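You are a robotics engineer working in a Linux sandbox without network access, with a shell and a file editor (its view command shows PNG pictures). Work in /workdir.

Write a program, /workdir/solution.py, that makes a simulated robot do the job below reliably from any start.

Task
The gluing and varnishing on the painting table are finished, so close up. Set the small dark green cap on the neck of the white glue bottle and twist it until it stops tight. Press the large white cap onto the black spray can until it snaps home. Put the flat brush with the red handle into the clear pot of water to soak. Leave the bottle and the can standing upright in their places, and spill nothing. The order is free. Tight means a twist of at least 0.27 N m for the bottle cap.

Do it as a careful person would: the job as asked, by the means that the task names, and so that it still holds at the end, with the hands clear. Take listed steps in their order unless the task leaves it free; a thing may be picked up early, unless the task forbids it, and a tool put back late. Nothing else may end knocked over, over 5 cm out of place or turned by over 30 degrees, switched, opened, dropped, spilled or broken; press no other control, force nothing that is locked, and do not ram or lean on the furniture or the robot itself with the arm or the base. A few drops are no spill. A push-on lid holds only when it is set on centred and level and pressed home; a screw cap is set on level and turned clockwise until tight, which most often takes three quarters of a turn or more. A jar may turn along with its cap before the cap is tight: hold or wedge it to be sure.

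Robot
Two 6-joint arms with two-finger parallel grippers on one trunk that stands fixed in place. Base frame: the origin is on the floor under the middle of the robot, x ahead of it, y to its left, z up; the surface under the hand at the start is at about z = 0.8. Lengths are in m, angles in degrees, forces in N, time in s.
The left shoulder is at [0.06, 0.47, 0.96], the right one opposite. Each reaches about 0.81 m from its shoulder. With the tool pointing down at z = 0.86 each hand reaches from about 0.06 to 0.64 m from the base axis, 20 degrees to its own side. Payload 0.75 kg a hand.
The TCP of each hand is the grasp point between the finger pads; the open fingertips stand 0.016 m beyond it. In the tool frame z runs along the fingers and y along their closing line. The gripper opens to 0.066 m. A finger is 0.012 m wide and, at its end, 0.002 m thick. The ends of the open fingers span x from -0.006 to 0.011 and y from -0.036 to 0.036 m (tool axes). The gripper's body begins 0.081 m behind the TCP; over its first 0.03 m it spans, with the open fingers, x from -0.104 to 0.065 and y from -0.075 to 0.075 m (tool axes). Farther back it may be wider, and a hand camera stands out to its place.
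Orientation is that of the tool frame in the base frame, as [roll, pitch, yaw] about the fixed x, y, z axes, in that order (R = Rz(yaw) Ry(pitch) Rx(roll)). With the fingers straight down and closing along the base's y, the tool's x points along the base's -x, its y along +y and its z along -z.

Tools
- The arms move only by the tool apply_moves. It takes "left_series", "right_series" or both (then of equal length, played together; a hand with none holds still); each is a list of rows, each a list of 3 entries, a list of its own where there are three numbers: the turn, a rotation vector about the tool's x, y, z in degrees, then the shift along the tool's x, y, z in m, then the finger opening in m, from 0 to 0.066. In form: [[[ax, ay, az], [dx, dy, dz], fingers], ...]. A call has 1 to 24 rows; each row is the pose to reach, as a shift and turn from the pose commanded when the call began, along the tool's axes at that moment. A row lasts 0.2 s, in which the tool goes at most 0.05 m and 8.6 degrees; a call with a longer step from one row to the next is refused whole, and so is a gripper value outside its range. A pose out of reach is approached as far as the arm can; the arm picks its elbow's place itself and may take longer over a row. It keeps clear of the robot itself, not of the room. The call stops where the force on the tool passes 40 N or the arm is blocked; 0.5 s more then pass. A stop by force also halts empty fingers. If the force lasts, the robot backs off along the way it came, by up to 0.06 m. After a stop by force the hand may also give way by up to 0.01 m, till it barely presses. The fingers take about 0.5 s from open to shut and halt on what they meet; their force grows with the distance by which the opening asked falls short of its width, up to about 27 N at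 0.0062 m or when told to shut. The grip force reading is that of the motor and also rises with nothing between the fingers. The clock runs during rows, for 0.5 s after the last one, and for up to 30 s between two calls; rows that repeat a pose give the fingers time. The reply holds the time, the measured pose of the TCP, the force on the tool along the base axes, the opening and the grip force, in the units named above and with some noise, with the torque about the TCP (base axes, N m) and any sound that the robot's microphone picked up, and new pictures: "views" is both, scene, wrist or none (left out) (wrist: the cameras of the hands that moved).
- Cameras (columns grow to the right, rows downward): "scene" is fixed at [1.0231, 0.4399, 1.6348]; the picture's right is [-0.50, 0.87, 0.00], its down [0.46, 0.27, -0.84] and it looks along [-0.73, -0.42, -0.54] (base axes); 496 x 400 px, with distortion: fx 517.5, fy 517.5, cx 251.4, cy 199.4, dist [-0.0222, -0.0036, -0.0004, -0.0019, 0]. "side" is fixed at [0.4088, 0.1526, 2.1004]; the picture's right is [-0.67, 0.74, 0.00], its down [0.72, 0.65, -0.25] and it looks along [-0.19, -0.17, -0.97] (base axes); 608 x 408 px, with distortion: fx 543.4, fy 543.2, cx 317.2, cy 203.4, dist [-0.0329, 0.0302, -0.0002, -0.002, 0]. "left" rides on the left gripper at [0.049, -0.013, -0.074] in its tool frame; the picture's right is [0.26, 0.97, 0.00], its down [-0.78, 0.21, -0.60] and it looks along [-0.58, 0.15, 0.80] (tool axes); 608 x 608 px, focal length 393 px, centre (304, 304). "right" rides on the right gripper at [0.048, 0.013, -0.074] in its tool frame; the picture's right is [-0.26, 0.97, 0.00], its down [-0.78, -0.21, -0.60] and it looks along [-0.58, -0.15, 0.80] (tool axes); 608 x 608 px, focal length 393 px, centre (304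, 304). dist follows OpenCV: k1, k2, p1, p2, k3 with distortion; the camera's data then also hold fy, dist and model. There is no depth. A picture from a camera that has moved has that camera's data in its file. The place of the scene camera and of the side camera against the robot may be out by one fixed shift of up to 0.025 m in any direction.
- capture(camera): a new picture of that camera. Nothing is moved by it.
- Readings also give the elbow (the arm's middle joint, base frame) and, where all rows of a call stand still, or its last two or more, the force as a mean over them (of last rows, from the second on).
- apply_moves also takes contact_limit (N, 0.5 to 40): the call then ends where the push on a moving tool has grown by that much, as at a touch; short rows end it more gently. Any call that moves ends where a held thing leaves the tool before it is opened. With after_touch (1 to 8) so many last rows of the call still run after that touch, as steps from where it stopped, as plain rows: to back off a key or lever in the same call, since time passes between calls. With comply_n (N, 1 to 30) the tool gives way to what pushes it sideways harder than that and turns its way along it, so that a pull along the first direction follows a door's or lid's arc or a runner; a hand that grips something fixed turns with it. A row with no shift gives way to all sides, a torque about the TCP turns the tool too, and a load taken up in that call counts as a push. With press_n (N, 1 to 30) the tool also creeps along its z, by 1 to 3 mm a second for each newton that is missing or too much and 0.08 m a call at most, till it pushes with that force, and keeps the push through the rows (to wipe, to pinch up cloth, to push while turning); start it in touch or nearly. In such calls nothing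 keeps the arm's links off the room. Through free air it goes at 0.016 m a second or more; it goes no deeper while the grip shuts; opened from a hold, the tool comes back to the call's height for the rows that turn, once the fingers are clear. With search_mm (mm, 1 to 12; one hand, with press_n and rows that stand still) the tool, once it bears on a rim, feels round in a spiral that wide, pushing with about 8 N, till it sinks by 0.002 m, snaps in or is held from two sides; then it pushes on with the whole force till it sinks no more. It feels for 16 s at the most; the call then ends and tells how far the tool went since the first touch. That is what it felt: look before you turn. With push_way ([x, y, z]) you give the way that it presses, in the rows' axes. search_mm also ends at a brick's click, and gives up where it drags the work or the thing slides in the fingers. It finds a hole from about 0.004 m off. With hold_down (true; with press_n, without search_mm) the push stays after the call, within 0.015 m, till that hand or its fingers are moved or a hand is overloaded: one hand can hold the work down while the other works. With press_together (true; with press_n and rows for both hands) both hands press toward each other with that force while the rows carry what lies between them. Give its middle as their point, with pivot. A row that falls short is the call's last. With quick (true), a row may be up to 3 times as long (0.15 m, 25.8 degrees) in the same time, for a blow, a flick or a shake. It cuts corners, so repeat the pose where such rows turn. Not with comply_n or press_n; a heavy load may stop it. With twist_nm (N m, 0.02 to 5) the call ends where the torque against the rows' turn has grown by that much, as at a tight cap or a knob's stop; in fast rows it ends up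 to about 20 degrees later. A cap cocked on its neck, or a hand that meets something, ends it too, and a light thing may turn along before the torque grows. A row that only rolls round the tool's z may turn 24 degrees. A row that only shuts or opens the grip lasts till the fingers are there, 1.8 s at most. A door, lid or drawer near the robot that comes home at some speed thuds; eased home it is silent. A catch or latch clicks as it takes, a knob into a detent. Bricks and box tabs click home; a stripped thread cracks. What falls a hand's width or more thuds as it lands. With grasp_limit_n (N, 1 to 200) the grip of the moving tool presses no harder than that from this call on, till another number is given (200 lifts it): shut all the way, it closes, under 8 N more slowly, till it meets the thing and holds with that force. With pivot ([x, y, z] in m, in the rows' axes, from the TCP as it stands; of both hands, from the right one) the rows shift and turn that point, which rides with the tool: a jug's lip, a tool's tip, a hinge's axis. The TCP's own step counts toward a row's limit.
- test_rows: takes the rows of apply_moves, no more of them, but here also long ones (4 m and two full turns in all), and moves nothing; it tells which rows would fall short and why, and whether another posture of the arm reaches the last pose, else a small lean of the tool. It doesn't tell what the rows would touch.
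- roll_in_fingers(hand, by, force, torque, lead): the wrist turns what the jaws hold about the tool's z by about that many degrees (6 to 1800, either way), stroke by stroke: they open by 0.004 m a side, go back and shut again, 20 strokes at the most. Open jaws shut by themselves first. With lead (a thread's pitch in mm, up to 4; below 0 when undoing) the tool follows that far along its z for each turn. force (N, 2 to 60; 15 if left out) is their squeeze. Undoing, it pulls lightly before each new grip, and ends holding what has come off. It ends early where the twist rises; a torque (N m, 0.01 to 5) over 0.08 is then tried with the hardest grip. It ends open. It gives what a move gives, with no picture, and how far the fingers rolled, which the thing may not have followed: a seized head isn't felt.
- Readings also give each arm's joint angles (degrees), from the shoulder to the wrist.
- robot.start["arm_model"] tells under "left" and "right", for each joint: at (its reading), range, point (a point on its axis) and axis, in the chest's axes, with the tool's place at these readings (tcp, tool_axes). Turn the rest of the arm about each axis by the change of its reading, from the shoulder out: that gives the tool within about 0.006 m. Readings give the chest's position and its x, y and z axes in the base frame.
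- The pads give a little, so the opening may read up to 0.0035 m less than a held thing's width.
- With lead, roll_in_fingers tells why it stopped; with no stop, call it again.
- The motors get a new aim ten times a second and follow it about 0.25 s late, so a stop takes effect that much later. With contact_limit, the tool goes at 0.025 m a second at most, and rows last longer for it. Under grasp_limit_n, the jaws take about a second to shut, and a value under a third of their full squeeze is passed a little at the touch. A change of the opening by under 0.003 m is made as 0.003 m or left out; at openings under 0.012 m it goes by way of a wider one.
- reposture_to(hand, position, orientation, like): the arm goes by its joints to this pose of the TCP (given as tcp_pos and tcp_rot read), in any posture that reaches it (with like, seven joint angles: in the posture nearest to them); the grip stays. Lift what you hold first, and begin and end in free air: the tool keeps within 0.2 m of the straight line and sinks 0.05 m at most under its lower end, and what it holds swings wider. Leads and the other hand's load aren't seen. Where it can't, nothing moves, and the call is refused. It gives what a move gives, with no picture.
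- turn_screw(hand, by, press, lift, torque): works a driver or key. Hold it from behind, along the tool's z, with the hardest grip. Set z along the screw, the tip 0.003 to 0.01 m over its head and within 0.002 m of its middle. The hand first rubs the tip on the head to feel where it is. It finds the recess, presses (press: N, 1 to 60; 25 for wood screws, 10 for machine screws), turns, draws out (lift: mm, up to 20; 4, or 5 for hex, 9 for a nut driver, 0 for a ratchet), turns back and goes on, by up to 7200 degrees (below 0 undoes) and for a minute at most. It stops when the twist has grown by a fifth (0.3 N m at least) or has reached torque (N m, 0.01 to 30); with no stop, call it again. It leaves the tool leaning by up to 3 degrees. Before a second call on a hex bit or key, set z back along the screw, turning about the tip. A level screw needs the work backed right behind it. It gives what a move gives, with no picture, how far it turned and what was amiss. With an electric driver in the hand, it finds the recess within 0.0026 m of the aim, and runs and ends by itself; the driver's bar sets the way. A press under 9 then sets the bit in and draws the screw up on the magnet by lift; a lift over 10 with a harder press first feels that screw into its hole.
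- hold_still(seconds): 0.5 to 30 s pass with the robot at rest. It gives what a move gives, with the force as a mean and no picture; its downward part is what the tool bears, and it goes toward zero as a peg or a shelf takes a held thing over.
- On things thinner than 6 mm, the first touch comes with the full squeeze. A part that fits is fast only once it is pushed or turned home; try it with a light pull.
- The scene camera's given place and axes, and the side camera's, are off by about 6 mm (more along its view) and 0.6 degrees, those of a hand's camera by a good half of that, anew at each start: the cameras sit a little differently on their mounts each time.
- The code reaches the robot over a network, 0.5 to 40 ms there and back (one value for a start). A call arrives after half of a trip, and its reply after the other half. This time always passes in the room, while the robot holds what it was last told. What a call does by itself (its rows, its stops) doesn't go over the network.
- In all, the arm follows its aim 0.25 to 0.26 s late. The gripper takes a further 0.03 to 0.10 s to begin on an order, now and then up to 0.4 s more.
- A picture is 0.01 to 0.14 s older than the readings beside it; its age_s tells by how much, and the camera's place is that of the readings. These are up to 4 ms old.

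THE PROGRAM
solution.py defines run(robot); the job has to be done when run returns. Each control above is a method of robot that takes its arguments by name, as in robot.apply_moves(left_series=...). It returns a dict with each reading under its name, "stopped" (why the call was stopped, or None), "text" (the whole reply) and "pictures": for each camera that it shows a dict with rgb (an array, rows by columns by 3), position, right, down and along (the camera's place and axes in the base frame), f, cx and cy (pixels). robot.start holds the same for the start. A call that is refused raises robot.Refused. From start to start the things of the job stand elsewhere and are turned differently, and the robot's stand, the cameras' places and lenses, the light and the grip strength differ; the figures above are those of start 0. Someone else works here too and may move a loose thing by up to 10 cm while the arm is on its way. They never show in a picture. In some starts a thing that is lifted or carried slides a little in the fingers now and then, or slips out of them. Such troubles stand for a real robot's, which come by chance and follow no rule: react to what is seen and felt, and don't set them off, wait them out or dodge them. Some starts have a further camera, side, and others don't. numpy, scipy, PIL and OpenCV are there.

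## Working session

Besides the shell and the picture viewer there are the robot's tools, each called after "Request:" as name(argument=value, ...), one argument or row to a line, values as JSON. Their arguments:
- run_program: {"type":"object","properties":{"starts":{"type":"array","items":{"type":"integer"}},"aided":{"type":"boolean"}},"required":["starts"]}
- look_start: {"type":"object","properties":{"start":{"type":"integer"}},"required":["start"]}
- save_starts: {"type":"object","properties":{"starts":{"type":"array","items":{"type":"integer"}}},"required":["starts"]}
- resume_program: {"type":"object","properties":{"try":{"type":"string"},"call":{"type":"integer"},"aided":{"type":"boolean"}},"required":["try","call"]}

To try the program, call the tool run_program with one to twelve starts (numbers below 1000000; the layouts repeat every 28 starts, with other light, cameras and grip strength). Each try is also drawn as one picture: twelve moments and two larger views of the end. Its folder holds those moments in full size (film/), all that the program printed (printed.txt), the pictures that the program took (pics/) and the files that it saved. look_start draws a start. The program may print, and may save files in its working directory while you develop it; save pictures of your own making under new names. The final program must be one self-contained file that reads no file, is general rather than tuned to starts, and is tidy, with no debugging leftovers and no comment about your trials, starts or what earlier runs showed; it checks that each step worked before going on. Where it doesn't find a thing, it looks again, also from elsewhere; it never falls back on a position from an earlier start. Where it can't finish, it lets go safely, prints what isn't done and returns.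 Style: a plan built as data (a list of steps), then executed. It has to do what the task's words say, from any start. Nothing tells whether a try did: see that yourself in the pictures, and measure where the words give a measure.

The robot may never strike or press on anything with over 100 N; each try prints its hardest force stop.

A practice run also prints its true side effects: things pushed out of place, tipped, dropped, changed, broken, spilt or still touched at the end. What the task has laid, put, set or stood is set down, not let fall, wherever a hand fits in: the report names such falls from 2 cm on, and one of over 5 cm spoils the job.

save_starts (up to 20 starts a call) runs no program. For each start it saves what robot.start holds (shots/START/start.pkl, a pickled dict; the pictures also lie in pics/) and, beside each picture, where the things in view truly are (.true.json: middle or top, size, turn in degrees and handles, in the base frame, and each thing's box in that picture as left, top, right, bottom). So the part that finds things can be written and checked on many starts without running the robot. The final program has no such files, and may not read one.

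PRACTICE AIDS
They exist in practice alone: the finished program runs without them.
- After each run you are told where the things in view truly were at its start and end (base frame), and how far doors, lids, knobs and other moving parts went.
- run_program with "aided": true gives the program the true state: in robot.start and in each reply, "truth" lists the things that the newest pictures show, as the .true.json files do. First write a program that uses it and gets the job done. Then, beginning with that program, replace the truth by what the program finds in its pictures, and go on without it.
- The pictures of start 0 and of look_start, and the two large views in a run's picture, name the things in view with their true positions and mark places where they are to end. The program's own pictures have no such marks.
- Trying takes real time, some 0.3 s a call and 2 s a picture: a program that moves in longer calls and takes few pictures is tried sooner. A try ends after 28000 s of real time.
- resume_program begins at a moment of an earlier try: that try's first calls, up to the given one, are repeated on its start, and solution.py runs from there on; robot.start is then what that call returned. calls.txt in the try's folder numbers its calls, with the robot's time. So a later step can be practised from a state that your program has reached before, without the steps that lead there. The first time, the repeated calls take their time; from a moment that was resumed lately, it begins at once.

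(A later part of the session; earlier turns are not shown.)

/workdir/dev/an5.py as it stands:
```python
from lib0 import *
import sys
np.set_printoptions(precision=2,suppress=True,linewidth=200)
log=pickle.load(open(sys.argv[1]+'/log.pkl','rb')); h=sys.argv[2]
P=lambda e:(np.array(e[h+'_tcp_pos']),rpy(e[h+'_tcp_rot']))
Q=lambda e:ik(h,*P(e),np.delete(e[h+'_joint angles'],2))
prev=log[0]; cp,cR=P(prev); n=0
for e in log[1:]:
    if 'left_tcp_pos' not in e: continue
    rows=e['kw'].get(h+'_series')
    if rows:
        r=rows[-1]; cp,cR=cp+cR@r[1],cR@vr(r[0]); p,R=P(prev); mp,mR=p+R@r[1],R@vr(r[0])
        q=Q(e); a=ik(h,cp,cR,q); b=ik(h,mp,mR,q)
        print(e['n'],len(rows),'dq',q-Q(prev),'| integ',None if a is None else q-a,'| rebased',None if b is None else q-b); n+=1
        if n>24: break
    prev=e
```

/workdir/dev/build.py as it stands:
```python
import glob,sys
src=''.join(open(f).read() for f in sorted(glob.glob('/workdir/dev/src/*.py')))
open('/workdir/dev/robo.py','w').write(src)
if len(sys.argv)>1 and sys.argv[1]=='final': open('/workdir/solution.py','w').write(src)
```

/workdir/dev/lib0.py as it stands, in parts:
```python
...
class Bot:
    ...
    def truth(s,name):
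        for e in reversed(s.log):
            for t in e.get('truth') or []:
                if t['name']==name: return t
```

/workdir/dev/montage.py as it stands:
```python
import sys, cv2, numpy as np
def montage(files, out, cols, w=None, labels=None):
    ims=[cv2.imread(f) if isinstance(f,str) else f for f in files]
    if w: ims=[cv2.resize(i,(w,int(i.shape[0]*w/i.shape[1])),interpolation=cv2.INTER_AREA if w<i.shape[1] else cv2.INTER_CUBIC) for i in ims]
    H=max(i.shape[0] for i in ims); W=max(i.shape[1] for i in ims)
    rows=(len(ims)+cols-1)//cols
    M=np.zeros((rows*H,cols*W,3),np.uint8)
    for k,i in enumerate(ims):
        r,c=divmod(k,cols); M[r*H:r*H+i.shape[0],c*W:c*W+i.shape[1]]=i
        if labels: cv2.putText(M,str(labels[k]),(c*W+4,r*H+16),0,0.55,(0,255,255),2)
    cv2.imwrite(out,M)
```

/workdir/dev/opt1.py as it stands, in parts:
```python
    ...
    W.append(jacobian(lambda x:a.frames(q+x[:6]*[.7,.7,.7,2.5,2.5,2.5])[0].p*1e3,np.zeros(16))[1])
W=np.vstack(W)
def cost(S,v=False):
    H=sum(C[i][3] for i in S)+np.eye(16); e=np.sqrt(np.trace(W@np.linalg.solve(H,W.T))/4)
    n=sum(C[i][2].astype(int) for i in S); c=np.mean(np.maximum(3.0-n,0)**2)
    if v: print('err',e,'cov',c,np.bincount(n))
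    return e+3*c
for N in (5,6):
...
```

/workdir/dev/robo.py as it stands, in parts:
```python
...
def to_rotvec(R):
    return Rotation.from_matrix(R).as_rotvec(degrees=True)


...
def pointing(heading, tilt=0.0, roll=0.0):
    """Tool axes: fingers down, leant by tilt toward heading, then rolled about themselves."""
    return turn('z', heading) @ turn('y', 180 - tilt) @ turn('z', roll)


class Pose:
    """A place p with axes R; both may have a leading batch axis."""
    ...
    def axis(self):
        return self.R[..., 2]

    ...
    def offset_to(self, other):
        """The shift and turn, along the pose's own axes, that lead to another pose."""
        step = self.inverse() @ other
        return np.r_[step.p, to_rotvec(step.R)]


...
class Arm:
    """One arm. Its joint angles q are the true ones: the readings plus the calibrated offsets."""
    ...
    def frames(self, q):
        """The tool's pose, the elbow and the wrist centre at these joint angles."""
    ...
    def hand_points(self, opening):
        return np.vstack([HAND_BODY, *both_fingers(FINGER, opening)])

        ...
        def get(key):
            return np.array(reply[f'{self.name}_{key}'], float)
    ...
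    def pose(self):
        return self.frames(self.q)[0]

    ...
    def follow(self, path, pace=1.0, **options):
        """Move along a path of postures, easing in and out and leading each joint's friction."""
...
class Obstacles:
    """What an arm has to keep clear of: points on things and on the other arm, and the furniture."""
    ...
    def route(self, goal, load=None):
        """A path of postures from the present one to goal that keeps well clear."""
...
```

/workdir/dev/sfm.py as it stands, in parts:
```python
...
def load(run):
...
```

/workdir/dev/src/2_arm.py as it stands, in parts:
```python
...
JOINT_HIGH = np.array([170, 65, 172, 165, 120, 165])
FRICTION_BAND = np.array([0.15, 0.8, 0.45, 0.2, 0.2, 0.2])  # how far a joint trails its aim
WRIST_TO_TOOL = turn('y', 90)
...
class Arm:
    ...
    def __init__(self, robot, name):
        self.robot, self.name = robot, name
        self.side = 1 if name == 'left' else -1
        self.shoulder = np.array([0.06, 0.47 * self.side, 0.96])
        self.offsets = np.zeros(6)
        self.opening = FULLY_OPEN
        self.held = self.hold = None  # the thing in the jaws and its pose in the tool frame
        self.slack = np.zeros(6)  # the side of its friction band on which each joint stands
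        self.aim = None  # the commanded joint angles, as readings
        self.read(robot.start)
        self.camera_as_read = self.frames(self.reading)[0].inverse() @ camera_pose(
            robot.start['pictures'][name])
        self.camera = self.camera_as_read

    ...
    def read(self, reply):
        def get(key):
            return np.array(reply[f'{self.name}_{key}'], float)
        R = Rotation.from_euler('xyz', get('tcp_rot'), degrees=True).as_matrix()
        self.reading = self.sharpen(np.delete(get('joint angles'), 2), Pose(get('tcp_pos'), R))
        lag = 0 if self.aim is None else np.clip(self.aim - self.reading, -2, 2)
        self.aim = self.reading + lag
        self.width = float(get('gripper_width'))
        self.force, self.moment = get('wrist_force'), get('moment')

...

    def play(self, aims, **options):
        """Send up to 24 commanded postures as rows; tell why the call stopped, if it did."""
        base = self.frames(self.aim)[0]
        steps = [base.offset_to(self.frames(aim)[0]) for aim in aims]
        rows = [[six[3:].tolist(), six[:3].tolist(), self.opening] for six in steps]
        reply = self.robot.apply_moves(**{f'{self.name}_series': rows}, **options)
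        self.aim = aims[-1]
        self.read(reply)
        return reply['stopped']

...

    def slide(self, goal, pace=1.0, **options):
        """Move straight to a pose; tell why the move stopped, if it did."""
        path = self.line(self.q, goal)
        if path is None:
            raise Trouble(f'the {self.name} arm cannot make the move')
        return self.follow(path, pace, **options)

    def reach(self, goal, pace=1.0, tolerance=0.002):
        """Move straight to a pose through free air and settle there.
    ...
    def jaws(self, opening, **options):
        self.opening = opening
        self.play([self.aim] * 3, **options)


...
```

```bash
cd /workdir/dev; sed -i 's/^W=np.vstack(W)/W=np.vstack(W); W[:,0]=0/' opt1.py; sed -i 's/return e+3\*c/return e+1*c/' opt1.py; python opt1.py 0 & python opt1.py 1; wait
```

```text
616 240 [ 60.94  24.16  45.06  -0.03 111.46  60.82] [ 60.94  24.16  45.06  -0.03 111.46  60.82]
err 0.8364144667635748 cov 0.04700854700854701 [  0   0  11  77 129  17]
[   0.44    0.3     1.16 -105.     30.     45.  ] [  10.27   13.4    58.13   31.65  108.26 -129.52] 0.6538461538461539
[  0.21   0.33   1.13   0.    30.   120.  ] [ 70.29 -39.06 115.14 -28.11  92.57 -53.84] 0.7735042735042735
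[  0.26   0.42   1.15 -60.    30.   -15.  ] [-13.66 -36.99 110.09  28.89  96.73 -52.6 ] 0.7863247863247863
[  0.2    0.33   1.18  45.    10.   120.  ] [ 54.93 -25.31  91.77 -10.87 114.88 -24.53] 0.9102564102564102
[ 0.29  0.03  1.14 15.   30.   15.  ] [ 74.    34.35  28.02 -32.95 113.2   59.53] 0.5256410256410257
err 0.7477226798598386 cov 0.008547008547008548 [  0   0   2  37 126  60   9]
[   0.44    0.3     1.16 -105.     30.     45.  ] [  10.27   13.4    58.13   31.65  108.26 -129.52] 0.6538461538461539
[  0.2    0.4    1.15 -45.    30.    45.  ] [ -0.5  -52.18 116.16  20.94  93.72 -84.96] 0.9273504273504274
[  0.21   0.33   1.13   0.    30.   120.  ] [ 70.29 -39.06 115.14 -28.11  92.57 -53.84] 0.7735042735042735
[  0.29   0.29   1.13  45.    30.   135.  ] [ 57.54 -11.44  94.36 -29.98 102.39 -37.65] 0.8290598290598291
[ 0.29  0.03  1.14 15.   30.   15.  ] [ 74.    34.35  28.02 -32.95 113.2   59.53] 0.5256410256410257
[   0.45    0.34    1.12 -105.     30.    150.  ] [  4.61  12.15  67.81  30.44 103.87 116.07] 0.44871794871794873
616 240 [ 60.94  24.16  45.06  -0.03 111.46  60.82] [ 60.94  24.16  45.06  -0.03 111.46  60.82]
err 0.897330716462303 cov 0.01282051282051282 [ 0  0  3 68 98 65]
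[  0.43   0.41   1.14 -90.    10.    30.  ] [   3.92    4.29   69.84   10.33  104.94 -113.33] 0.8376068376068376
[  0.32   0.22   1.17  45.    30.   135.  ] [ 59.43   5.01  67.66 -31.52 112.14 -41.47] 0.7905982905982906
[  0.2    0.37   1.17 -75.    30.   -30.  ] [  1.78 -42.8  108.79  29.39 102.74 -33.72] 0.8760683760683761
[  0.21   0.32   1.14 -15.    30.    75.  ] [ 66.67 -41.06 114.14 -23.12  87.44 -26.3 ] 0.8589743589743589
[   0.41    0.16    1.17 -105.     30.    150.  ] [ 29.61  19.71  46.56  29.84 103.48 144.36] 0.5982905982905983
err 0.7463935992924436 cov 0.021367521367521368 [  0   0   5  54 127  48]
[  0.33   0.37   1.13 -60.    30.    75.  ] [   3.52  -25.67  106.74   24.89   82.05 -131.26] 0.8076923076923077
[  0.41   0.42   1.13 -90.    30.     0.  ] [ -8.11  -0.66  82.56  30.29 101.06 -92.95] 0.782051282051282
[  0.2    0.38   1.11  30.    30.   150.  ] [ 69.07 -39.67 119.36 -30.51 103.45 -57.37] 0.5128205128205128
[  0.22   0.06   1.16  15.    30.   120.  ] [ 81.7   20.88  46.79 -32.52 112.53 -36.  ] 0.5299145299145299
[  0.2    0.37   1.17 -75.    30.   -30.  ] [  1.78 -42.8  108.79  29.39 102.74 -33.72] 0.8760683760683761
[  0.28   0.11   1.12  45.    30.   -15.  ] [ 70.87  21.43  53.97 -29.88 115.43 120.38] 0.4230769230769231
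```

```bash
cd /workdir/dev; cat > harness.py <<'E'
import pickle,time,numpy as np
class Proxy:
    """logs every call; dev only"""
    def __init__(s,robot):
        s._r=robot; s.start=robot.start; s.Refused=robot.Refused; s.log=[]; s.n=0; s.out=open('dev.txt','w'); s.truth={}; s.last=robot.start
        s.keep('start',{},robot.start)
    def say(s,*a):
        print('%3d'%s.n,*[np.round(x,4).tolist() if isinstance(x,np.ndarray) else round(float(x),4) if isinstance(x,float) else x for x in a],file=s.out,flush=True)
    def keep(s,name,kw,r):
        e={k:v for k,v in r.items() if k not in('pictures',)}
        e['pictures']={c:{k:v for k,v in p.items() if k!='rgb'} for c,p in r.get('pictures',{}).items()}
        e['call']=name; e['n']=s.n; e['kw']=kw; s.log.append(e)
        for t in r.get('truth') or []: s.truth[t['name']]=t
    def save(s): pickle.dump(s.log,open('log.pkl','wb'))
    def __getattr__(s,name):
        f=getattr(s._r,name)
        def call(**kw):
            try: r=f(**kw)
            except s.Refused as e: s.say('REFUSED',name,str(e)); raise
            s.n+=1; s.keep(name,kw,r)
            if 'left_tcp_pos' in r: s.last=r
            keys=('time_s','tcp_pos','tcp_rot','wrist_force','mean force','moment','gripper_width','grasp_force','joint angles','elbow','chest','joints allow','taken')
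            x=[l for l in r['text'].split('\n') if not any(k in l.split(':')[0] for k in keys)]
            if x and name!='capture': s.say('   >>',name,x)
            return r
        return call
E
cat > ../solution.py <<'E'
import sys; sys.path.insert(0,'/workdir/dev')
from robo import *
from harness import Proxy
SURVEY=[[74,30,32,-30,112,60],[57,-11,94,-30,102,-38],[70,-39,115,-28,93,-54],[0,-50,114,21,94,-85],[10,13,58,31,108,-130],[28,15,55,31,112,100],[30,-20,92,0,100,30]]
def run(robot):
    r=Proxy(robot); L,R=Arm(r,'left'),Arm(r,'right')
    lid=[np.array([[x,y,1.03] for x in np.arange(.24,.58,.02) for y in np.arange(-.4,.4,.02)])]
    def go(a,o,q):
        q=np.array(q,float); t=time.time(); path=Obstacles(a,lid,o).route(q); t=time.time()-t; a.follow(path); r.say(a.name,len(path),t,(a.q-q).round(2),(a.aim-a.reading).round(2),a.pose.p)
    import time
    go(R,L,SURVEY[-1])
    for a,o in((L,R),(R,L)):
        for q in SURVEY:
            go(a,o,q); r.capture(camera=a.name)
    r.save()
E
cat > t1.py <<'E'
from robo import *
import pickle
class Rb: start=pickle.load(open('../shots/0/start.pkl','rb'))
a=Arm(Rb,'left')
for q in [[74,30,32,-30,112,60],[57,-11,94,-30,102,-38],[70,-39,115,-28,93,-54],[0,-50,114,21,94,-85],[10,13,58,31,108,-130],[28,15,55,31,112,100],[30,-20,92,0,100,30]]:
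    P=a.frames(q)[0]; print(P.p.round(3),P(a.hand_points(.066))[:,2].min().round(3),P.axis.round(2))
E
python t1.py
```

```text
[0.28  0.038 1.154] 1.133 [ 0.46  0.08 -0.88]
[0.294 0.289 1.13 ] 1.102 [ 0.35  0.35 -0.87]
[0.21  0.332 1.13 ] 1.101 [ 0.5   0.01 -0.87]
[0.207 0.399 1.157] 1.128 [ 0.35 -0.36 -0.87]
[0.441 0.303 1.162] 1.134 [-0.11 -0.48 -0.87]
[0.37  0.197 1.162] 1.144 [-0.29 -0.38 -0.87]
[0.291 0.337 1.157] 1.138 [ 0.12 -0.07 -0.99]
```

Request:
run_program(
  starts=[0,1],
  aided=true,
)

```text
start 0: the program ran to its end; ended at 72 s after 33 calls; force stops 0; side effects: none; picture: runs/012_start0/film.png
truly, at the start (base frame, m): glue bottle middle [0.346, 0.194, 0.878], turned 95.0 degrees; spray can middle [0.325, -0.206, 0.905], turned 14.0 degrees; small brush middle [0.27, -0.053, 0.805], turned -90.0 degrees; brush pot middle [0.364, -0.086, 0.86], turned -105.0 degrees; spray nozzle middle [0.325, -0.206, 1.022], slid to -0.0 (shut 0.0, open 0.003); bottle cap middle [0.29, 0.13, 0.809], turned -90.0 degrees; spray can cap middle [0.31, -0.31, 0.827], turned -90.0 degrees
truly, at the end (base frame, m): glue bottle middle [0.346, 0.194, 0.878], turned 95.0 degrees; spray can middle [0.325, -0.206, 0.905], turned 14.0 degrees; small brush middle [0.27, -0.053, 0.805], turned -90.0 degrees; brush pot middle [0.364, -0.086, 0.86], turned -105.0 degrees; spray nozzle middle [0.325, -0.206, 1.022], slid to -0.0 (shut 0.0, open 0.003); spray can cap middle [0.31, -0.31, 0.827], turned -90.0 degrees; bottle cap middle [0.29, 0.13, 0.809], turned -90.0 degrees
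truly, parts that move: spray nozzle slides from 0 (shut) to 3 (open) mm: -0 at the start, -0 to -0 on the way, -0 at the end

start 1: the program ran to its end; ended at 73 s after 33 calls; force stops 0; side effects: none; picture: runs/012_start1/film.png
truly, at the start (base frame, m): glue bottle middle [0.396, 0.223, 0.878], turned 85.0 degrees; spray can middle [0.415, -0.164, 0.905], turned -87.0 degrees; small brush middle [0.321, -0.005, 0.805], turned 90.0 degrees; brush pot middle [0.404, 0.009, 0.86], turned -3.0 degrees; spray nozzle middle [0.415, -0.164, 1.022], slid to -0.0 (shut 0.0, open 0.003); bottle cap middle [0.29, 0.18, 0.809], turned -90.0 degrees; spray can cap middle [0.31, -0.26, 0.827], turned -90.0 degrees
truly, at the end (base frame, m): glue bottle middle [0.396, 0.223, 0.878], turned 85.0 degrees; spray can middle [0.415, -0.164, 0.905], turned -87.0 degrees; small brush middle [0.321, -0.005, 0.805], turned 90.0 degrees; brush pot middle [0.404, 0.009, 0.86], turned -3.0 degrees; spray nozzle middle [0.415, -0.164, 1.022], slid to -0.0 (shut 0.0, open 0.003); spray can cap middle [0.31, -0.26, 0.827], turned -90.0 degrees; bottle cap middle [0.29, 0.18, 0.809], turned -90.0 degrees
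truly, parts that move: spray nozzle slides from 0 (shut) to 3 (open) mm: -0 at the start, -0 to -0 on the way, -0 at the end
```

```bash
cd /workdir; cat runs/012_start0/dev.txt; cd dev; python -c "
from montage import *; import glob
f=[x for x in sorted(glob.glob('../runs/012_start0/pics/*.png')) if '/000_' not in x]; montage(f,'../view/a.png',5,w=360,labels=[x[-14:-4] for x in f])"
```

```text
  1 right 8 0.0132 [-0.69, -0.38, 0.73, 0.3, -0.2, -0.76] [0.54, -0.42, -0.28, -0.5, -0.0, 0.56] [0.2905, -0.3394, 1.1552]
  2 left 11 0.0254 [0.23, 0.73, -1.26, -0.19, 0.9, -0.4] [-0.08, 0.07, 0.81, -0.01, -0.7, 0.2] [0.2784, 0.0369, 1.1537]
  4 left 34 0.0666 [-0.41, -1.18, 1.72, 0.67, -1.47, 0.28] [0.02, -0.35, -0.0, -0.28, 0.37, -0.07] [0.2925, 0.2922, 1.1255]
  6 left 10 0.0161 [0.5, -0.42, -0.08, -0.6, 0.63, 0.34] [-0.18, 0.07, 0.08, 0.33, -0.26, -0.41] [0.2093, 0.3342, 1.1324]
  8 left 25 0.0245 [-5.13, 0.14, 0.12, 2.79, 1.32, -3.99] [2.0, -0.07, -0.95, -2.0, -1.19, 2.0] [0.2085, 0.4028, 1.1576]
 10 left 22 0.0329 [2.61, 0.32, 1.49, -0.92, -1.94, 1.79] [-0.31, 1.21, -2.0, -1.08, 0.76, 0.21] [0.4395, 0.2865, 1.1518]
 14 left 78 0.1178 [0.34, 0.88, -1.92, -0.18, 0.73, 0.49] [-0.65, 0.33, -0.08, -0.91, 0.02, 0.13] [0.3713, 0.1949, 1.1645]
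 16 left 25 0.0562 [-0.26, -0.84, 0.86, -0.11, -0.69, -0.47] [-0.39, -0.43, -0.04, -1.19, 0.31, 0.2] [0.2901, 0.339, 1.1569]
 18 right 22 0.0461 [0.95, 1.13, -1.14, -0.87, 0.47, 0.83] [-0.12, 0.05, -0.04, 0.37, -0.07, 0.13] [0.2756, -0.0327, 1.151]
 20 right 34 0.0585 [-0.02, -0.71, 0.49, 0.82, -0.23, 0.21] [-0.4, -0.84, 0.37, -0.05, -0.25, -0.48] [0.2906, -0.2901, 1.1292]
 22 right 11 0.0199 [-0.26, -0.48, 0.13, -0.32, -0.05, -0.0] [0.16, -0.36, 0.24, 0.27, -0.2, -0.47] [0.211, -0.3341, 1.1314]
 24 right 25 0.0255 [-3.43, -0.17, 0.38, 2.04, 0.89, -3.23] [2.0, -0.19, -1.04, -1.76, -0.68, 2.0] [0.2069, -0.4008, 1.1565]
 26 right 23 0.0216 [2.36, 0.88, 0.02, -1.14, -1.2, 2.09] [-0.06, 0.53, -1.06, -0.62, 0.52, -0.09] [0.4421, -0.2888, 1.1545]
 30 right 77 0.187 [0.02, 0.19, -0.59, -0.09, 0.42, -0.25] [-0.08, 0.34, -0.47, -0.53, 0.1, 0.56] [0.3699, -0.1977, 1.1634]
 32 right 25 0.0366 [0.01, -0.6, 0.19, -0.16, -0.17, 0.09] [-0.09, -0.66, 0.24, -0.77, -0.13, 0.06] [0.2898, -0.3379, 1.1592]
```

View /workdir/view/a.png

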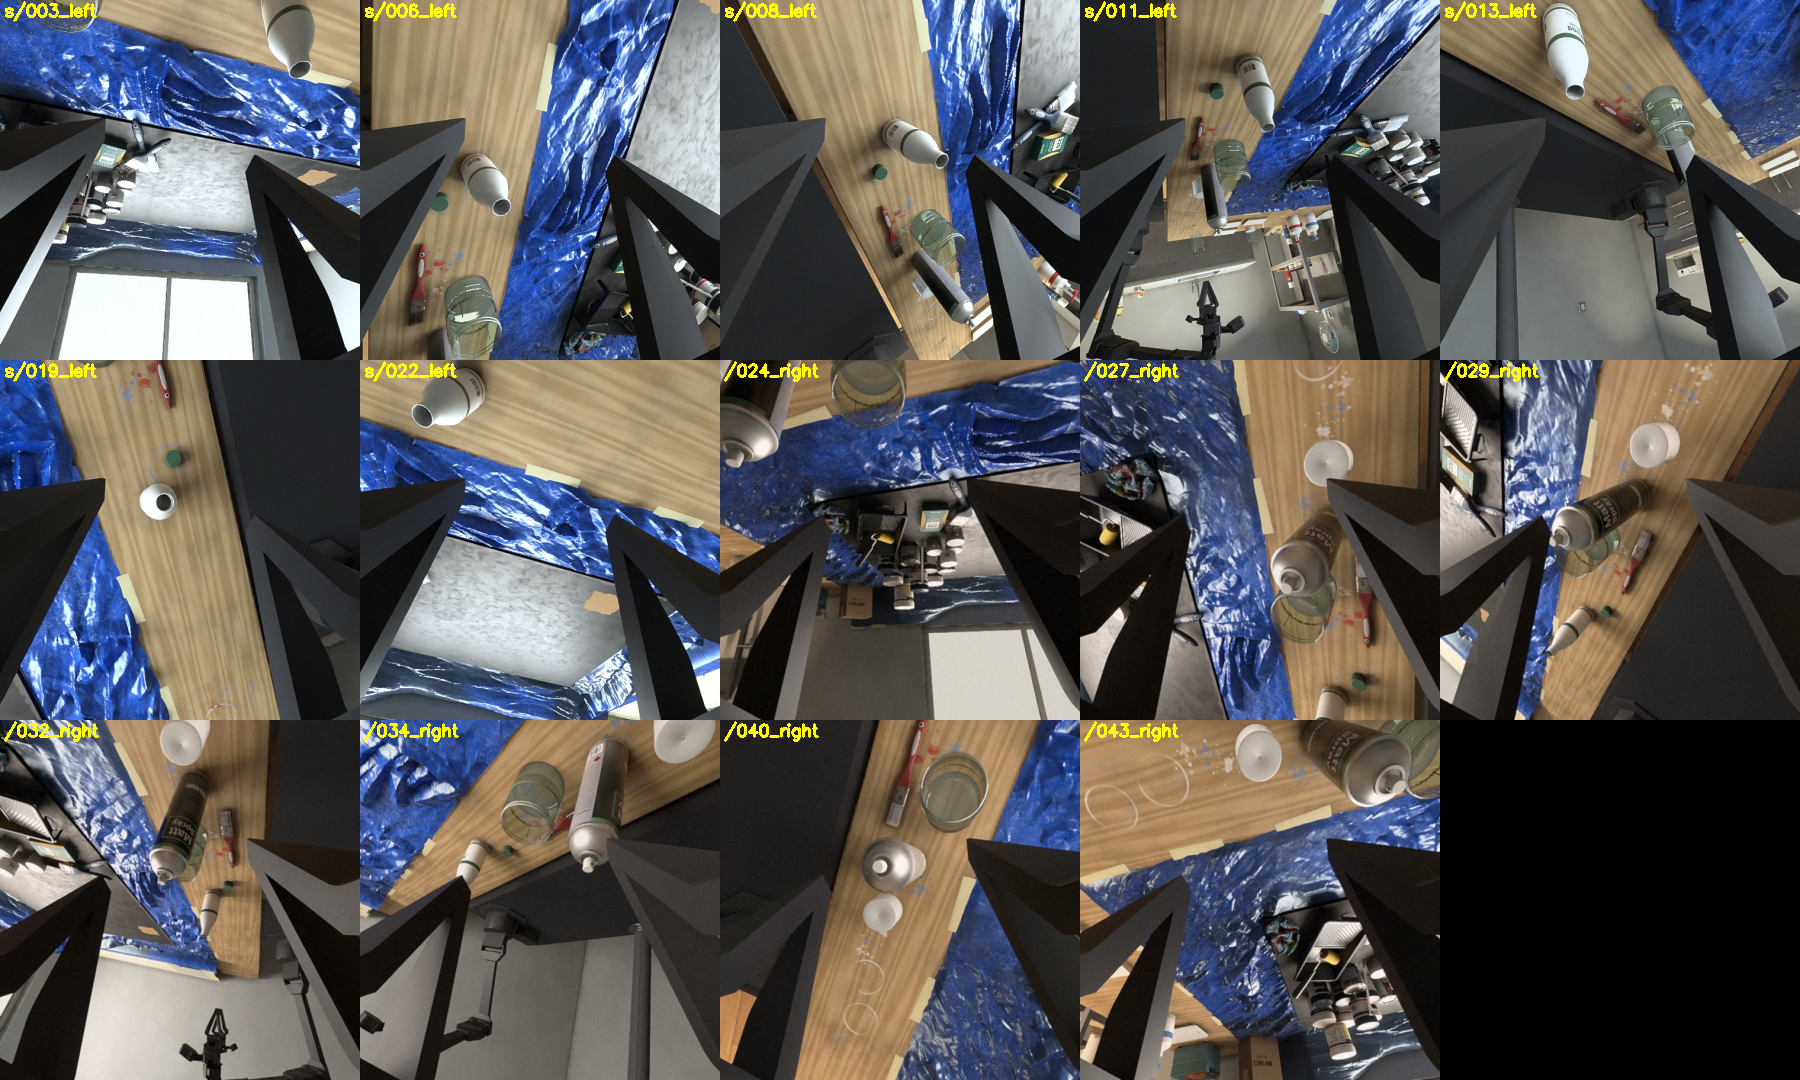

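```bash
cd /workdir; cat runs/012_start1/dev.txt; cd dev; python an5.py ../runs/012_start1 left;  python an5.py ../runs/012_start0 right; python an5.py ../runs/004_start30 right
```

```text
  1 right 11 0.0244 [-0.75, -0.02, 0.01, 0.55, 0.25, -0.55] [0.6, -0.78, 0.44, -0.59, -0.45, 0.35] [0.2911, -0.3384, 1.1573]
  2 left 14 0.0295 [0.11, 0.39, -0.26, 0.08, 0.19, 0.16] [0.04, 0.41, -0.19, -0.28, 0.01, 0.04] [0.2793, 0.0365, 1.1517]
  4 left 34 0.0672 [-0.12, -0.56, 0.49, -0.05, -0.22, -0.16] [-0.14, -0.63, 0.22, -0.23, -0.17, -0.21] [0.2932, 0.2917, 1.1299]
  6 left 11 0.0207 [0.51, -0.52, 0.17, -0.09, -0.0, 0.37] [-0.35, -0.12, 0.05, 0.26, -0.17, -0.58] [0.2084, 0.3321, 1.1309]
  8 left 25 0.0251 [-5.45, 0.08, 0.05, 2.73, 1.48, -4.07] [2.0, -0.19, -0.9, -2.0, -1.25, 2.0] [0.2082, 0.4038, 1.1579]
 10 left 22 0.0329 [3.19, 0.81, 0.59, -1.29, -1.62, 2.23] [-0.89, 0.6, -1.49, -0.71, 0.37, -0.23] [0.4399, 0.2834, 1.1521]
 14 left 77 0.172 [0.19, 0.24, -0.7, -0.04, -0.03, 0.11] [-1.08, 0.36, -0.79, -0.67, 0.4, 0.06] [0.3705, 0.1955, 1.1636]
 16 left 25 0.0434 [-0.23, -0.3, -0.42, -0.02, 0.76, 0.12] [-0.85, -0.94, 0.53, -1.05, -0.76, -0.46] [0.2892, 0.339, 1.1607]
 18 right 22 0.0455 [1.05, 0.75, -0.58, -1.01, 0.2, 0.17] [-0.16, 0.07, 0.12, 0.26, -0.24, 0.58] [0.2752, -0.0332, 1.1518]
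 20 right 34 0.0575 [-0.15, -0.75, 0.84, 0.61, -0.6, 0.76] [-0.3, -0.79, 0.17, 0.05, -0.05, -0.58] [0.2918, -0.2908, 1.1279]
 22 right 11 0.0128 [0.67, -0.84, 0.15, -0.31, 0.44, 0.46] [-0.67, 0.06, 0.03, 0.36, -0.49, -1.04] [0.2078, -0.3343, 1.1321]
 24 right 25 0.016 [-4.73, 0.13, 0.2, 2.4, 0.76, -3.9] [2.0, -0.07, -1.07, -2.0, -0.84, 2.0] [0.2099, -0.4031, 1.1574]
 26 right 22 0.0212 [2.95, 0.65, 0.46, -1.27, -1.61, 2.26] [-0.65, 0.88, -1.53, -0.73, 0.76, -0.26] [0.4403, -0.2851, 1.1539]
 30 right 77 0.1543 [0.06, 0.68, -1.25, 0.06, 0.51, 0.09] [-0.71, 0.2, -0.28, -0.79, 0.25, 0.05] [0.3714, -0.1961, 1.1632]
 32 right 25 0.0404 [-0.42, -0.64, 0.11, -0.08, 0.31, -0.59] [-0.29, -0.76, 0.51, -1.11, -0.46, 0.24] [0.2892, -0.3402, 1.1596]
2 8 dq [ 14.51  22.39 -37.12 -29.92   8.46   0.68] | integ [-0.04 -0.43  0.23  0.29 -0.04 -0.03] | rebased [-0.03 -0.55  0.5   0.22 -0.2   0.04]
4 24 dq [-17.23 -41.92  62.69  -0.14 -10.37 -98.34] | integ [ 0.14  0.64 -0.22  0.23  0.17  0.2 ] | rebased [ 0.38  0.9  -0.23 -0.05  0.23  0.56]
6 9 dq [ 13.63 -27.96  20.68   1.96  -8.78 -15.47] | integ [ 0.35  0.12 -0.05 -0.26  0.17  0.58] | rebased [ 0.32 -0.57  0.14 -0.55  0.15  0.36]
8 12 dq [-76.04 -10.4   -1.12  51.87   2.51 -35.51] | integ [-4.85  0.2   0.9   2.51  1.27 -3.54] | rebased [-5.42  0.44  0.83  2.84  1.52 -4.27]
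10 16 dq [ 18.71  63.74 -55.48   5.93  10.89 -38.64] | integ [-0.66 -0.47  0.71  0.49 -0.07  0.01] | rebased [ 0.51 -0.22 -1.23 -0.51  0.56  1.07]
12 24 dq [ 6.04  0.78 -2.16  0.65  2.68 93.6 ] | integ [-0.71 -0.24  0.15  0.55  0.27 -0.6 ] | rebased [-0.07  0.23 -0.48  0.04  0.34 -0.65]
13 24 dq [  8.15   0.64  -2.1    0.62   2.85 123.05] | integ [-0.51 -0.32  0.18  0.39  0.04 -0.24] | rebased [ 0.17  0.09 -0.13 -0.11 -0.17  0.36]
14 6 dq [ 0.8  -0.01  0.01 -0.02  0.04 11.22] | integ [-0.44 -0.4   0.38  0.29 -0.2  -0.36] | rebased [ 0.06 -0.07  0.2  -0.09 -0.24 -0.12]
16 18 dq [  1.58 -35.53  37.26 -30.98 -11.2  -69.98] | integ [-0.82  0.79 -0.59  0.73  0.56 -0.03] | rebased [-0.1   1.18 -0.93  0.3   0.89  0.44]
1 8 dq [-19.75 -21.25  20.73   0.27  -7.75 -19.73] | integ [-0.54  0.42  0.29  0.5  -0.   -0.56] | rebased [-0.54  0.42  0.29  0.5  -0.   -0.56]
18 19 dq [ 45.78  52.01 -62.33 -31.24  12.85  31.68] | integ [ 0.12 -0.16  0.25 -0.35 -0.06 -0.07] | rebased [ 0.27  1.27 -2.68 -1.37  1.22 -0.96]
20 24 dq [-17.98 -42.73  63.42   1.68 -10.57 -98.68] | integ [ 0.39  0.84 -0.37  0.05  0.24  0.47] | rebased [ 0.28  0.92 -0.27  0.4   0.11  0.53]
22 9 dq [ 12.76 -27.76  20.64   0.87  -8.83 -16.22] | integ [-0.18  0.36 -0.24 -0.26  0.19  0.45] | rebased [-0.63 -0.57 -0.   -0.27  0.13 -0.19]
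24 12 dq [-73.15 -10.7   -0.75  51.33   1.93 -34.2 ] | integ [-3.28  0.19  1.03  1.76  0.68 -2.75] | rebased [-4.32  0.26  1.15  2.56  1.15 -4.19]
26 16 dq [ 15.77  64.06 -56.36   6.84  11.92 -39.69] | integ [-0.69 -0.47  0.75  0.3  -0.37 -0.08] | rebased [-0.08 -0.36 -1.18 -0.3   0.41  0.95]
28 24 dq [ 6.48  0.78 -1.96  0.35  2.6  93.92] | integ [-0.64 -0.2   0.16  0.15  0.06 -0.43] | rebased [ 0.02  0.26 -0.52 -0.13  0.42 -0.38]
29 24 dq [  8.58   0.52  -1.59   0.63   2.75 122.72] | integ [-0.47 -0.34  0.37  0.13 -0.04 -0.48] | rebased [ 0.14 -0.03  0.07  0.03 -0.05 -0.03]
30 6 dq [ 0.59 -0.02 -0.04  0.06  0.25 11.02] | integ [-0.66 -0.42  0.5   0.13 -0.05 -0.8 ] | rebased [-0.19 -0.07  0.11  0.01 -0.01 -0.32]
32 18 dq [  2.   -35.77  37.76 -31.06 -12.58 -69.65] | integ [-0.69  0.57 -0.18  0.42  0.05 -0.33] | rebased [ 0.56  0.99 -0.62  0.02  0.43  0.88]
1 11 dq [-45.4  -42.77  40.36   0.56   1.59 -55.03] | integ [-0.03  0.48 -0.03  0.52 -0.59  0.33] | rebased [-0.03  0.48 -0.03  0.52 -0.59  0.33]
81 6 dq [27.27 20.88 -8.77 10.18  1.75  6.12] | integ [-0.79 -1.08  0.71 -0.18 -0.23 -0.36] | rebased [-0.54 -0.77  0.57 -0.71  0.05  0.  ]
84 12 dq [ 18.29  20.86 -24.38 -10.91  -9.66 -60.95] | integ [-0.33 -1.    0.85  0.07  0.2   0.31] | rebased [-0.04  0.11 -0.14  0.23  0.62  0.29]
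87 9 dq [-20.52  -1.89   5.51   3.8   15.55  33.5 ] | integ [-0.03  1.51 -0.79  0.32 -0.11 -0.51] | rebased [ 0.47  2.28 -1.3   0.29 -0.22 -0.34]
90 4 dq [ 10.69  -0.28 -19.17  -4.09  -0.29   1.78] | integ [-0.31 -0.14  0.56  0.35 -0.   -0.28] | rebased [ 0.06 -1.45  1.16 -0.18  0.13  0.16]
93 9 dq [-12.43  16.42  -8.38   6.13 -13.41 -66.51] | integ [-0.16 -0.15 -0.33  0.43  0.52  0.24] | rebased [ 0.03  0.03 -0.83  0.13  0.67  0.48]
96 7 dq [ -9.82 -19.52  28.64 -16.56  10.81  18.4 ] | integ [-0.48  1.77 -0.79  1.01 -0.21 -0.74] | rebased [-0.25  1.8  -0.33  0.67 -0.7  -0.48]
99 8 dq [15.55  0.04 -7.44  9.78 -6.64 70.02] | integ [-0.44  0.03  0.49  0.4   0.1  -0.61] | rebased [ 0.58 -1.32  1.17 -0.94  0.16  0.35]
102 6 dq [ 23.46  10.07 -16.09  -0.26  13.41  21.67] | integ [-0.36 -0.85  0.41 -0.12 -0.07 -0.56] | rebased [-0.07 -0.51 -0.29 -0.62  0.04 -0.27]
105 5 dq [-11.01 -18.45  28.62  -0.01 -20.12  16.79] | integ [-0.05  1.17 -0.78  0.19  0.5  -0.63] | rebased [ 0.46  1.73 -0.77  0.08  0.44 -0.  ]
108 6 dq [-24.68 -10.85  11.64   4.63  13.18 -45.57] | integ [-0.09  0.65 -0.08  0.7  -0.65 -0.02] | rebased [-0.36 -0.62  0.67  0.91 -0.89  0.16]
111 7 dq [ 11.8   22.9  -20.59  -3.75 -13.79   1.46] | integ [-0.54 -1.3   1.31  0.52 -0.06 -0.14] | rebased [-0.29 -1.98  1.78 -0.31  0.1  -0.01]
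114 4 dq [-11.86  11.22 -17.97   0.23   6.93 -16.03] | integ [-0.03 -0.7   0.87  0.5  -0.43  0.39] | rebased [ 0.58  0.6  -0.72 -0.07 -0.01  0.64]
117 10 dq [ -3.89 -18.33  24.31   0.31  -4.67 -72.83] | integ [-0.38  1.16 -0.13  0.74 -0.06 -0.2 ] | rebased [-0.31  1.57 -0.42  0.24  0.05 -0.51]
120 11 dq [ -1.2  -32.24  31.22  -1.58 -17.31  70.6 ] | integ [-1.27  0.64 -0.1   1.3   0.   -1.48] | rebased [-0.61 -0.49 -0.1   0.42  0.08 -1.02]
123 7 dq [  5.01   9.43 -20.41   1.29  26.8  -33.96] | integ [-1.06 -1.22  1.01  0.88 -0.49 -0.09] | rebased [ 0.18 -1.68  0.98 -0.08 -0.52  1.1 ]
126 11 dq [ 25.9    4.06  10.75 -11.91 -34.12  94.26] | integ [-0.55 -1.02 -0.1   0.79  0.12 -0.65] | rebased [-0.35 -0.04 -0.55  0.55  0.39 -1.1 ]
129 18 dq [  14.43   37.2   -46.27   11.82   29.85 -105.61] | integ [ 0.03 -0.92  0.83 -0.07 -0.4   0.46] | rebased [ 0.1   0.13  0.81 -0.37 -0.53  0.51]
132 21 dq [-23.21 -18.64  29.4    1.14  -8.52 122.47] | integ [-0.01  1.19 -0.08  0.35  0.12 -0.54] | rebased [ 0.09  1.91 -0.41  0.22  0.22 -0.71]
135 5 dq [ -7.15  -1.51   0.49   1.28  -6.42 -38.46] | integ [ 0.03  1.01  0.14  0.33 -0.08  0.12] | rebased [-0.08 -0.14  0.12  0.18 -0.11  0.27]
138 4 dq [  7.44  -0.21 -16.87  -2.33  20.67  25.64] | integ [-0.37 -0.39  0.62  0.17 -0.47 -0.49] | rebased [-0.15 -1.38  0.51 -0.36 -0.4  -0.54]
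141 6 dq [-19.07 -22.71  39.05   0.76 -14.63 -57.96] | integ [-0.55  0.56 -0.31  0.57  0.3  -0.28] | rebased [-0.03  0.72 -0.48  0.4   0.34  0.4 ]
144 5 dq [ -0.84  23.87 -26.82  -0.61   1.55  26.26] | integ [-0.22 -0.82  0.78  0.55 -0.17 -0.75] | rebased [ 0.36 -1.3   0.9  -0.12 -0.4  -0.48]
147 10 dq [ 33.93   8.39 -20.02  12.88  15.92  64.  ] | integ [-0.24 -1.14  0.77 -0.16 -0.22 -0.15] | rebased [-0.35 -0.13  0.08 -0.47 -0.13  0.19]
150 8 dq [-29.7  -25.88  43.32 -12.36 -19.69 -55.85] | integ [-0.4   0.84 -0.38  0.63  0.18 -0.42] | rebased [ 0.22  1.58 -0.44  0.43  0.09  0.08]
```

```bash
cd /workdir/dev; python - <<'E'
import re
f='src/2_arm.py'; s=open(f).read()
s=s.replace("FRICTION_BAND = np.array([0.15, 0.8, 0.45, 0.2, 0.2, 0.2])  # how far a joint trails its aim","FRICTION_BAND = np.array([0.35, 1.1, 0.7, 0.4, 0.35, 0.4])  # the most a joint trails its command")
s=s.replace("""        self.slack = np.zeros(6)  # the side of its friction band on which each joint stands
        self.aim = None  # the commanded joint angles, as readings
""","""        self.lag = np.zeros(6)  # how far each joint's command is ahead of its reading
""")
s=s.replace("""        lag = 0 if self.aim is None else np.clip(self.aim - self.reading, -2, 2)
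        self.aim = self.reading + lag
""","")
a=s.index("    def play("); b=s.index("    def slide(")
s=s[:a]+'''    def play(self, commands, **options):
        """Send up to 24 joint commands as rows; tell why the call stopped, if it did."""
        before = self.reading
        base = self.frames(before + self.lag)[0]
        steps = [base.offset_to(self.frames(command)[0]) for command in commands]
        rows = [[six[3:].tolist(), six[:3].tolist(), self.opening] for six in steps]
        reply = self.robot.apply_moves(**{f'{self.name}_series': rows}, **options)
        self.read(reply)
        moved = self.reading - before
        self.lag = np.clip(commands[-1] - self.reading,
                           -FRICTION_BAND * (moved < 1), FRICTION_BAND * (moved > -1))
        return reply['stopped']

    def follow(self, path, pace=1.0, **options):
        """Move along a path of postures, easing in and out and leading each joint's friction."""
        path = np.vstack([self.q, path[1:]])
        tool = self.frames(path)[0]
        turned = np.linalg.norm(to_rotvec(tool.R[:-1].swapaxes(1, 2) @ tool.R[1:]), axis=1)
        moved = np.linalg.norm(np.diff(tool.p, axis=0), axis=1)
        swung = np.abs(np.diff(path, axis=0)).max(1)
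        rows = np.max([moved / 0.018, turned / 4.2, swung / 5], axis=0) / pace
        rows = np.r_[0, np.cumsum(rows + 1e-9)]
        phase = np.linspace(0, 1, int(rows[-1]) + 2)
        marks = rows[-1] * (phase - 0.6 * np.sin(2 * np.pi * phase) / (2 * np.pi))
        readings = np.stack([np.interp(marks, rows, joint) for joint in path.T], 1) - self.offsets
        commands, lead = [], self.lag
        for previous, reading in zip(readings, readings[1:]):
            lead = np.clip(lead + 8 * (reading - previous), np.minimum(lead, -0.55 * FRICTION_BAND),
                           np.maximum(lead, 0.55 * FRICTION_BAND))
            commands.append(reading + lead)
        for first in range(0, len(commands), 24):
            stopped = self.play(commands[first:first + 24], **options)
            if stopped:
                return stopped
        return None

'''+s[b:]
s=s.replace("self.play([self.aim] * 3, **options)","self.play([self.reading + self.lag] * 3, **options)")
open(f,'w').write(s)
E
python build.py
cat > ../solution.py <<'E'
import sys,time; sys.path.insert(0,'/workdir/dev')
from robo import *
from harness import Proxy
SURVEY=[[72,14,50,-26,114,-10],[52,-8,90,-30,102,-42],[60,-28,104,-28,95,-62],[2,-30,100,25,98,-85],[10,13,58,31,108,-125],[28,15,55,31,112,100],[30,-20,92,0,106,45]]
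def run(robot):
    r=Proxy(robot); L,R=Arm(r,'left'),Arm(r,'right')
    lid=[np.array([[x,y,1.03] for x in np.arange(.24,.58,.02) for y in np.arange(-.4,.4,.02)])]
    def go(a,o,q):
        q=np.array(q,float); t=time.time(); path=Obstacles(a,lid,o).route(q); t=time.time()-t; a.follow(path); r.say(a.name,len(path),t,(a.q-q).round(2),(a.lag).round(2),a.pose.p)
    go(R,L,SURVEY[-1])
    for a,o in((L,R),(R,L)):
        for q in SURVEY:
            go(a,o,q); r.capture(camera=a.name)
    r.save()
    sl=L.slide
    def slide(g,*k,**kw):
        x=sl(g,*k,**kw); r.say('     err',((L.pose.p-G.p)*1e3).round(1),L.lag.round(2)); return x
    L.slide=slide
    for p in ([.34,.3,1.1],[.34,.3,1.06],[.34,.3,1.04],[.36,.3,1.04],[.36,.31,1.04],[.36,.31,1.03],[.355,.31,1.03],[.355,.31,1.05]):
        G=Pose(p,pointing(-30)); r.say('goal',p); L.reach(G,tolerance=.0004)
E
```

```text
(no output)
```

Request:
run_program(
  starts=[2,3],
  aided=true,
)

```text
start 2: the program ran to its end; ended at 91 s after 63 calls; force stops 0; side effects: none; picture: runs/013_start2/film.png
truly, at the start (base frame, m): glue bottle middle [0.427, 0.229, 0.878], turned 172.0 degrees; spray can middle [0.464, -0.196, 0.905], turned 35.0 degrees; small brush middle [0.31, 0.044, 0.805], turned 71.0 degrees; brush pot middle [0.435, 0.003, 0.86], turned -16.0 degrees; spray nozzle middle [0.464, -0.196, 1.022], slid to -0.0 (shut 0.0, open 0.003); bottle cap middle [0.34, 0.18, 0.809], turned -90.0 degrees; spray can cap middle [0.36, -0.26, 0.827], turned -90.0 degrees
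truly, at the end (base frame, m): glue bottle middle [0.427, 0.229, 0.878], turned 172.0 degrees; spray can middle [0.464, -0.196, 0.905], turned 35.0 degrees; small brush middle [0.31, 0.044, 0.805], turned 71.0 degrees; brush pot middle [0.435, 0.003, 0.86], turned -16.0 degrees; bottle cap middle [0.34, 0.18, 0.809], turned -90.0 degrees; spray nozzle middle [0.464, -0.196, 1.022], slid to -0.0 (shut 0.0, open 0.003); spray can cap middle [0.36, -0.26, 0.827], turned -90.0 degrees
truly, parts that move: spray nozzle slides from 0 (shut) to 3 (open) mm: -0 at the start, -0 to -0 on the way, -0 at the end

start 3: the program ran to its end; ended at 95 s after 69 calls; force stops 0; side effects: none; picture: runs/013_start3/film.png
truly, at the start (base frame, m): glue bottle middle [0.404, 0.104, 0.878], turned 84.0 degrees; spray can middle [0.46, -0.204, 0.905], turned 50.0 degrees; small brush middle [0.314, -0.14, 0.805], turned 99.0 degrees; brush pot middle [0.419, -0.064, 0.86], turned -90.0 degrees; spray nozzle middle [0.46, -0.204, 1.022], slid to -0.0 (shut 0.0, open 0.003); bottle cap middle [0.34, 0.13, 0.809], turned -90.0 degrees; spray can cap middle [0.36, -0.31, 0.827], turned -90.0 degrees
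truly, at the end (base frame, m): glue bottle middle [0.404, 0.104, 0.878], turned 84.0 degrees; spray can middle [0.46, -0.204, 0.905], turned 50.0 degrees; small brush middle [0.314, -0.14, 0.805], turned 99.0 degrees; brush pot middle [0.419, -0.064, 0.86], turned -90.0 degrees; spray nozzle middle [0.46, -0.204, 1.022], slid to -0.0 (shut 0.0, open 0.003); bottle cap middle [0.34, 0.13, 0.809], turned -90.0 degrees; spray can cap middle [0.36, -0.31, 0.827], turned -90.0 degrees
truly, parts that move: spray nozzle slides from 0 (shut) to 3 (open) mm: -0 at the start, -0 to -0 on the way, -0 at the end
```

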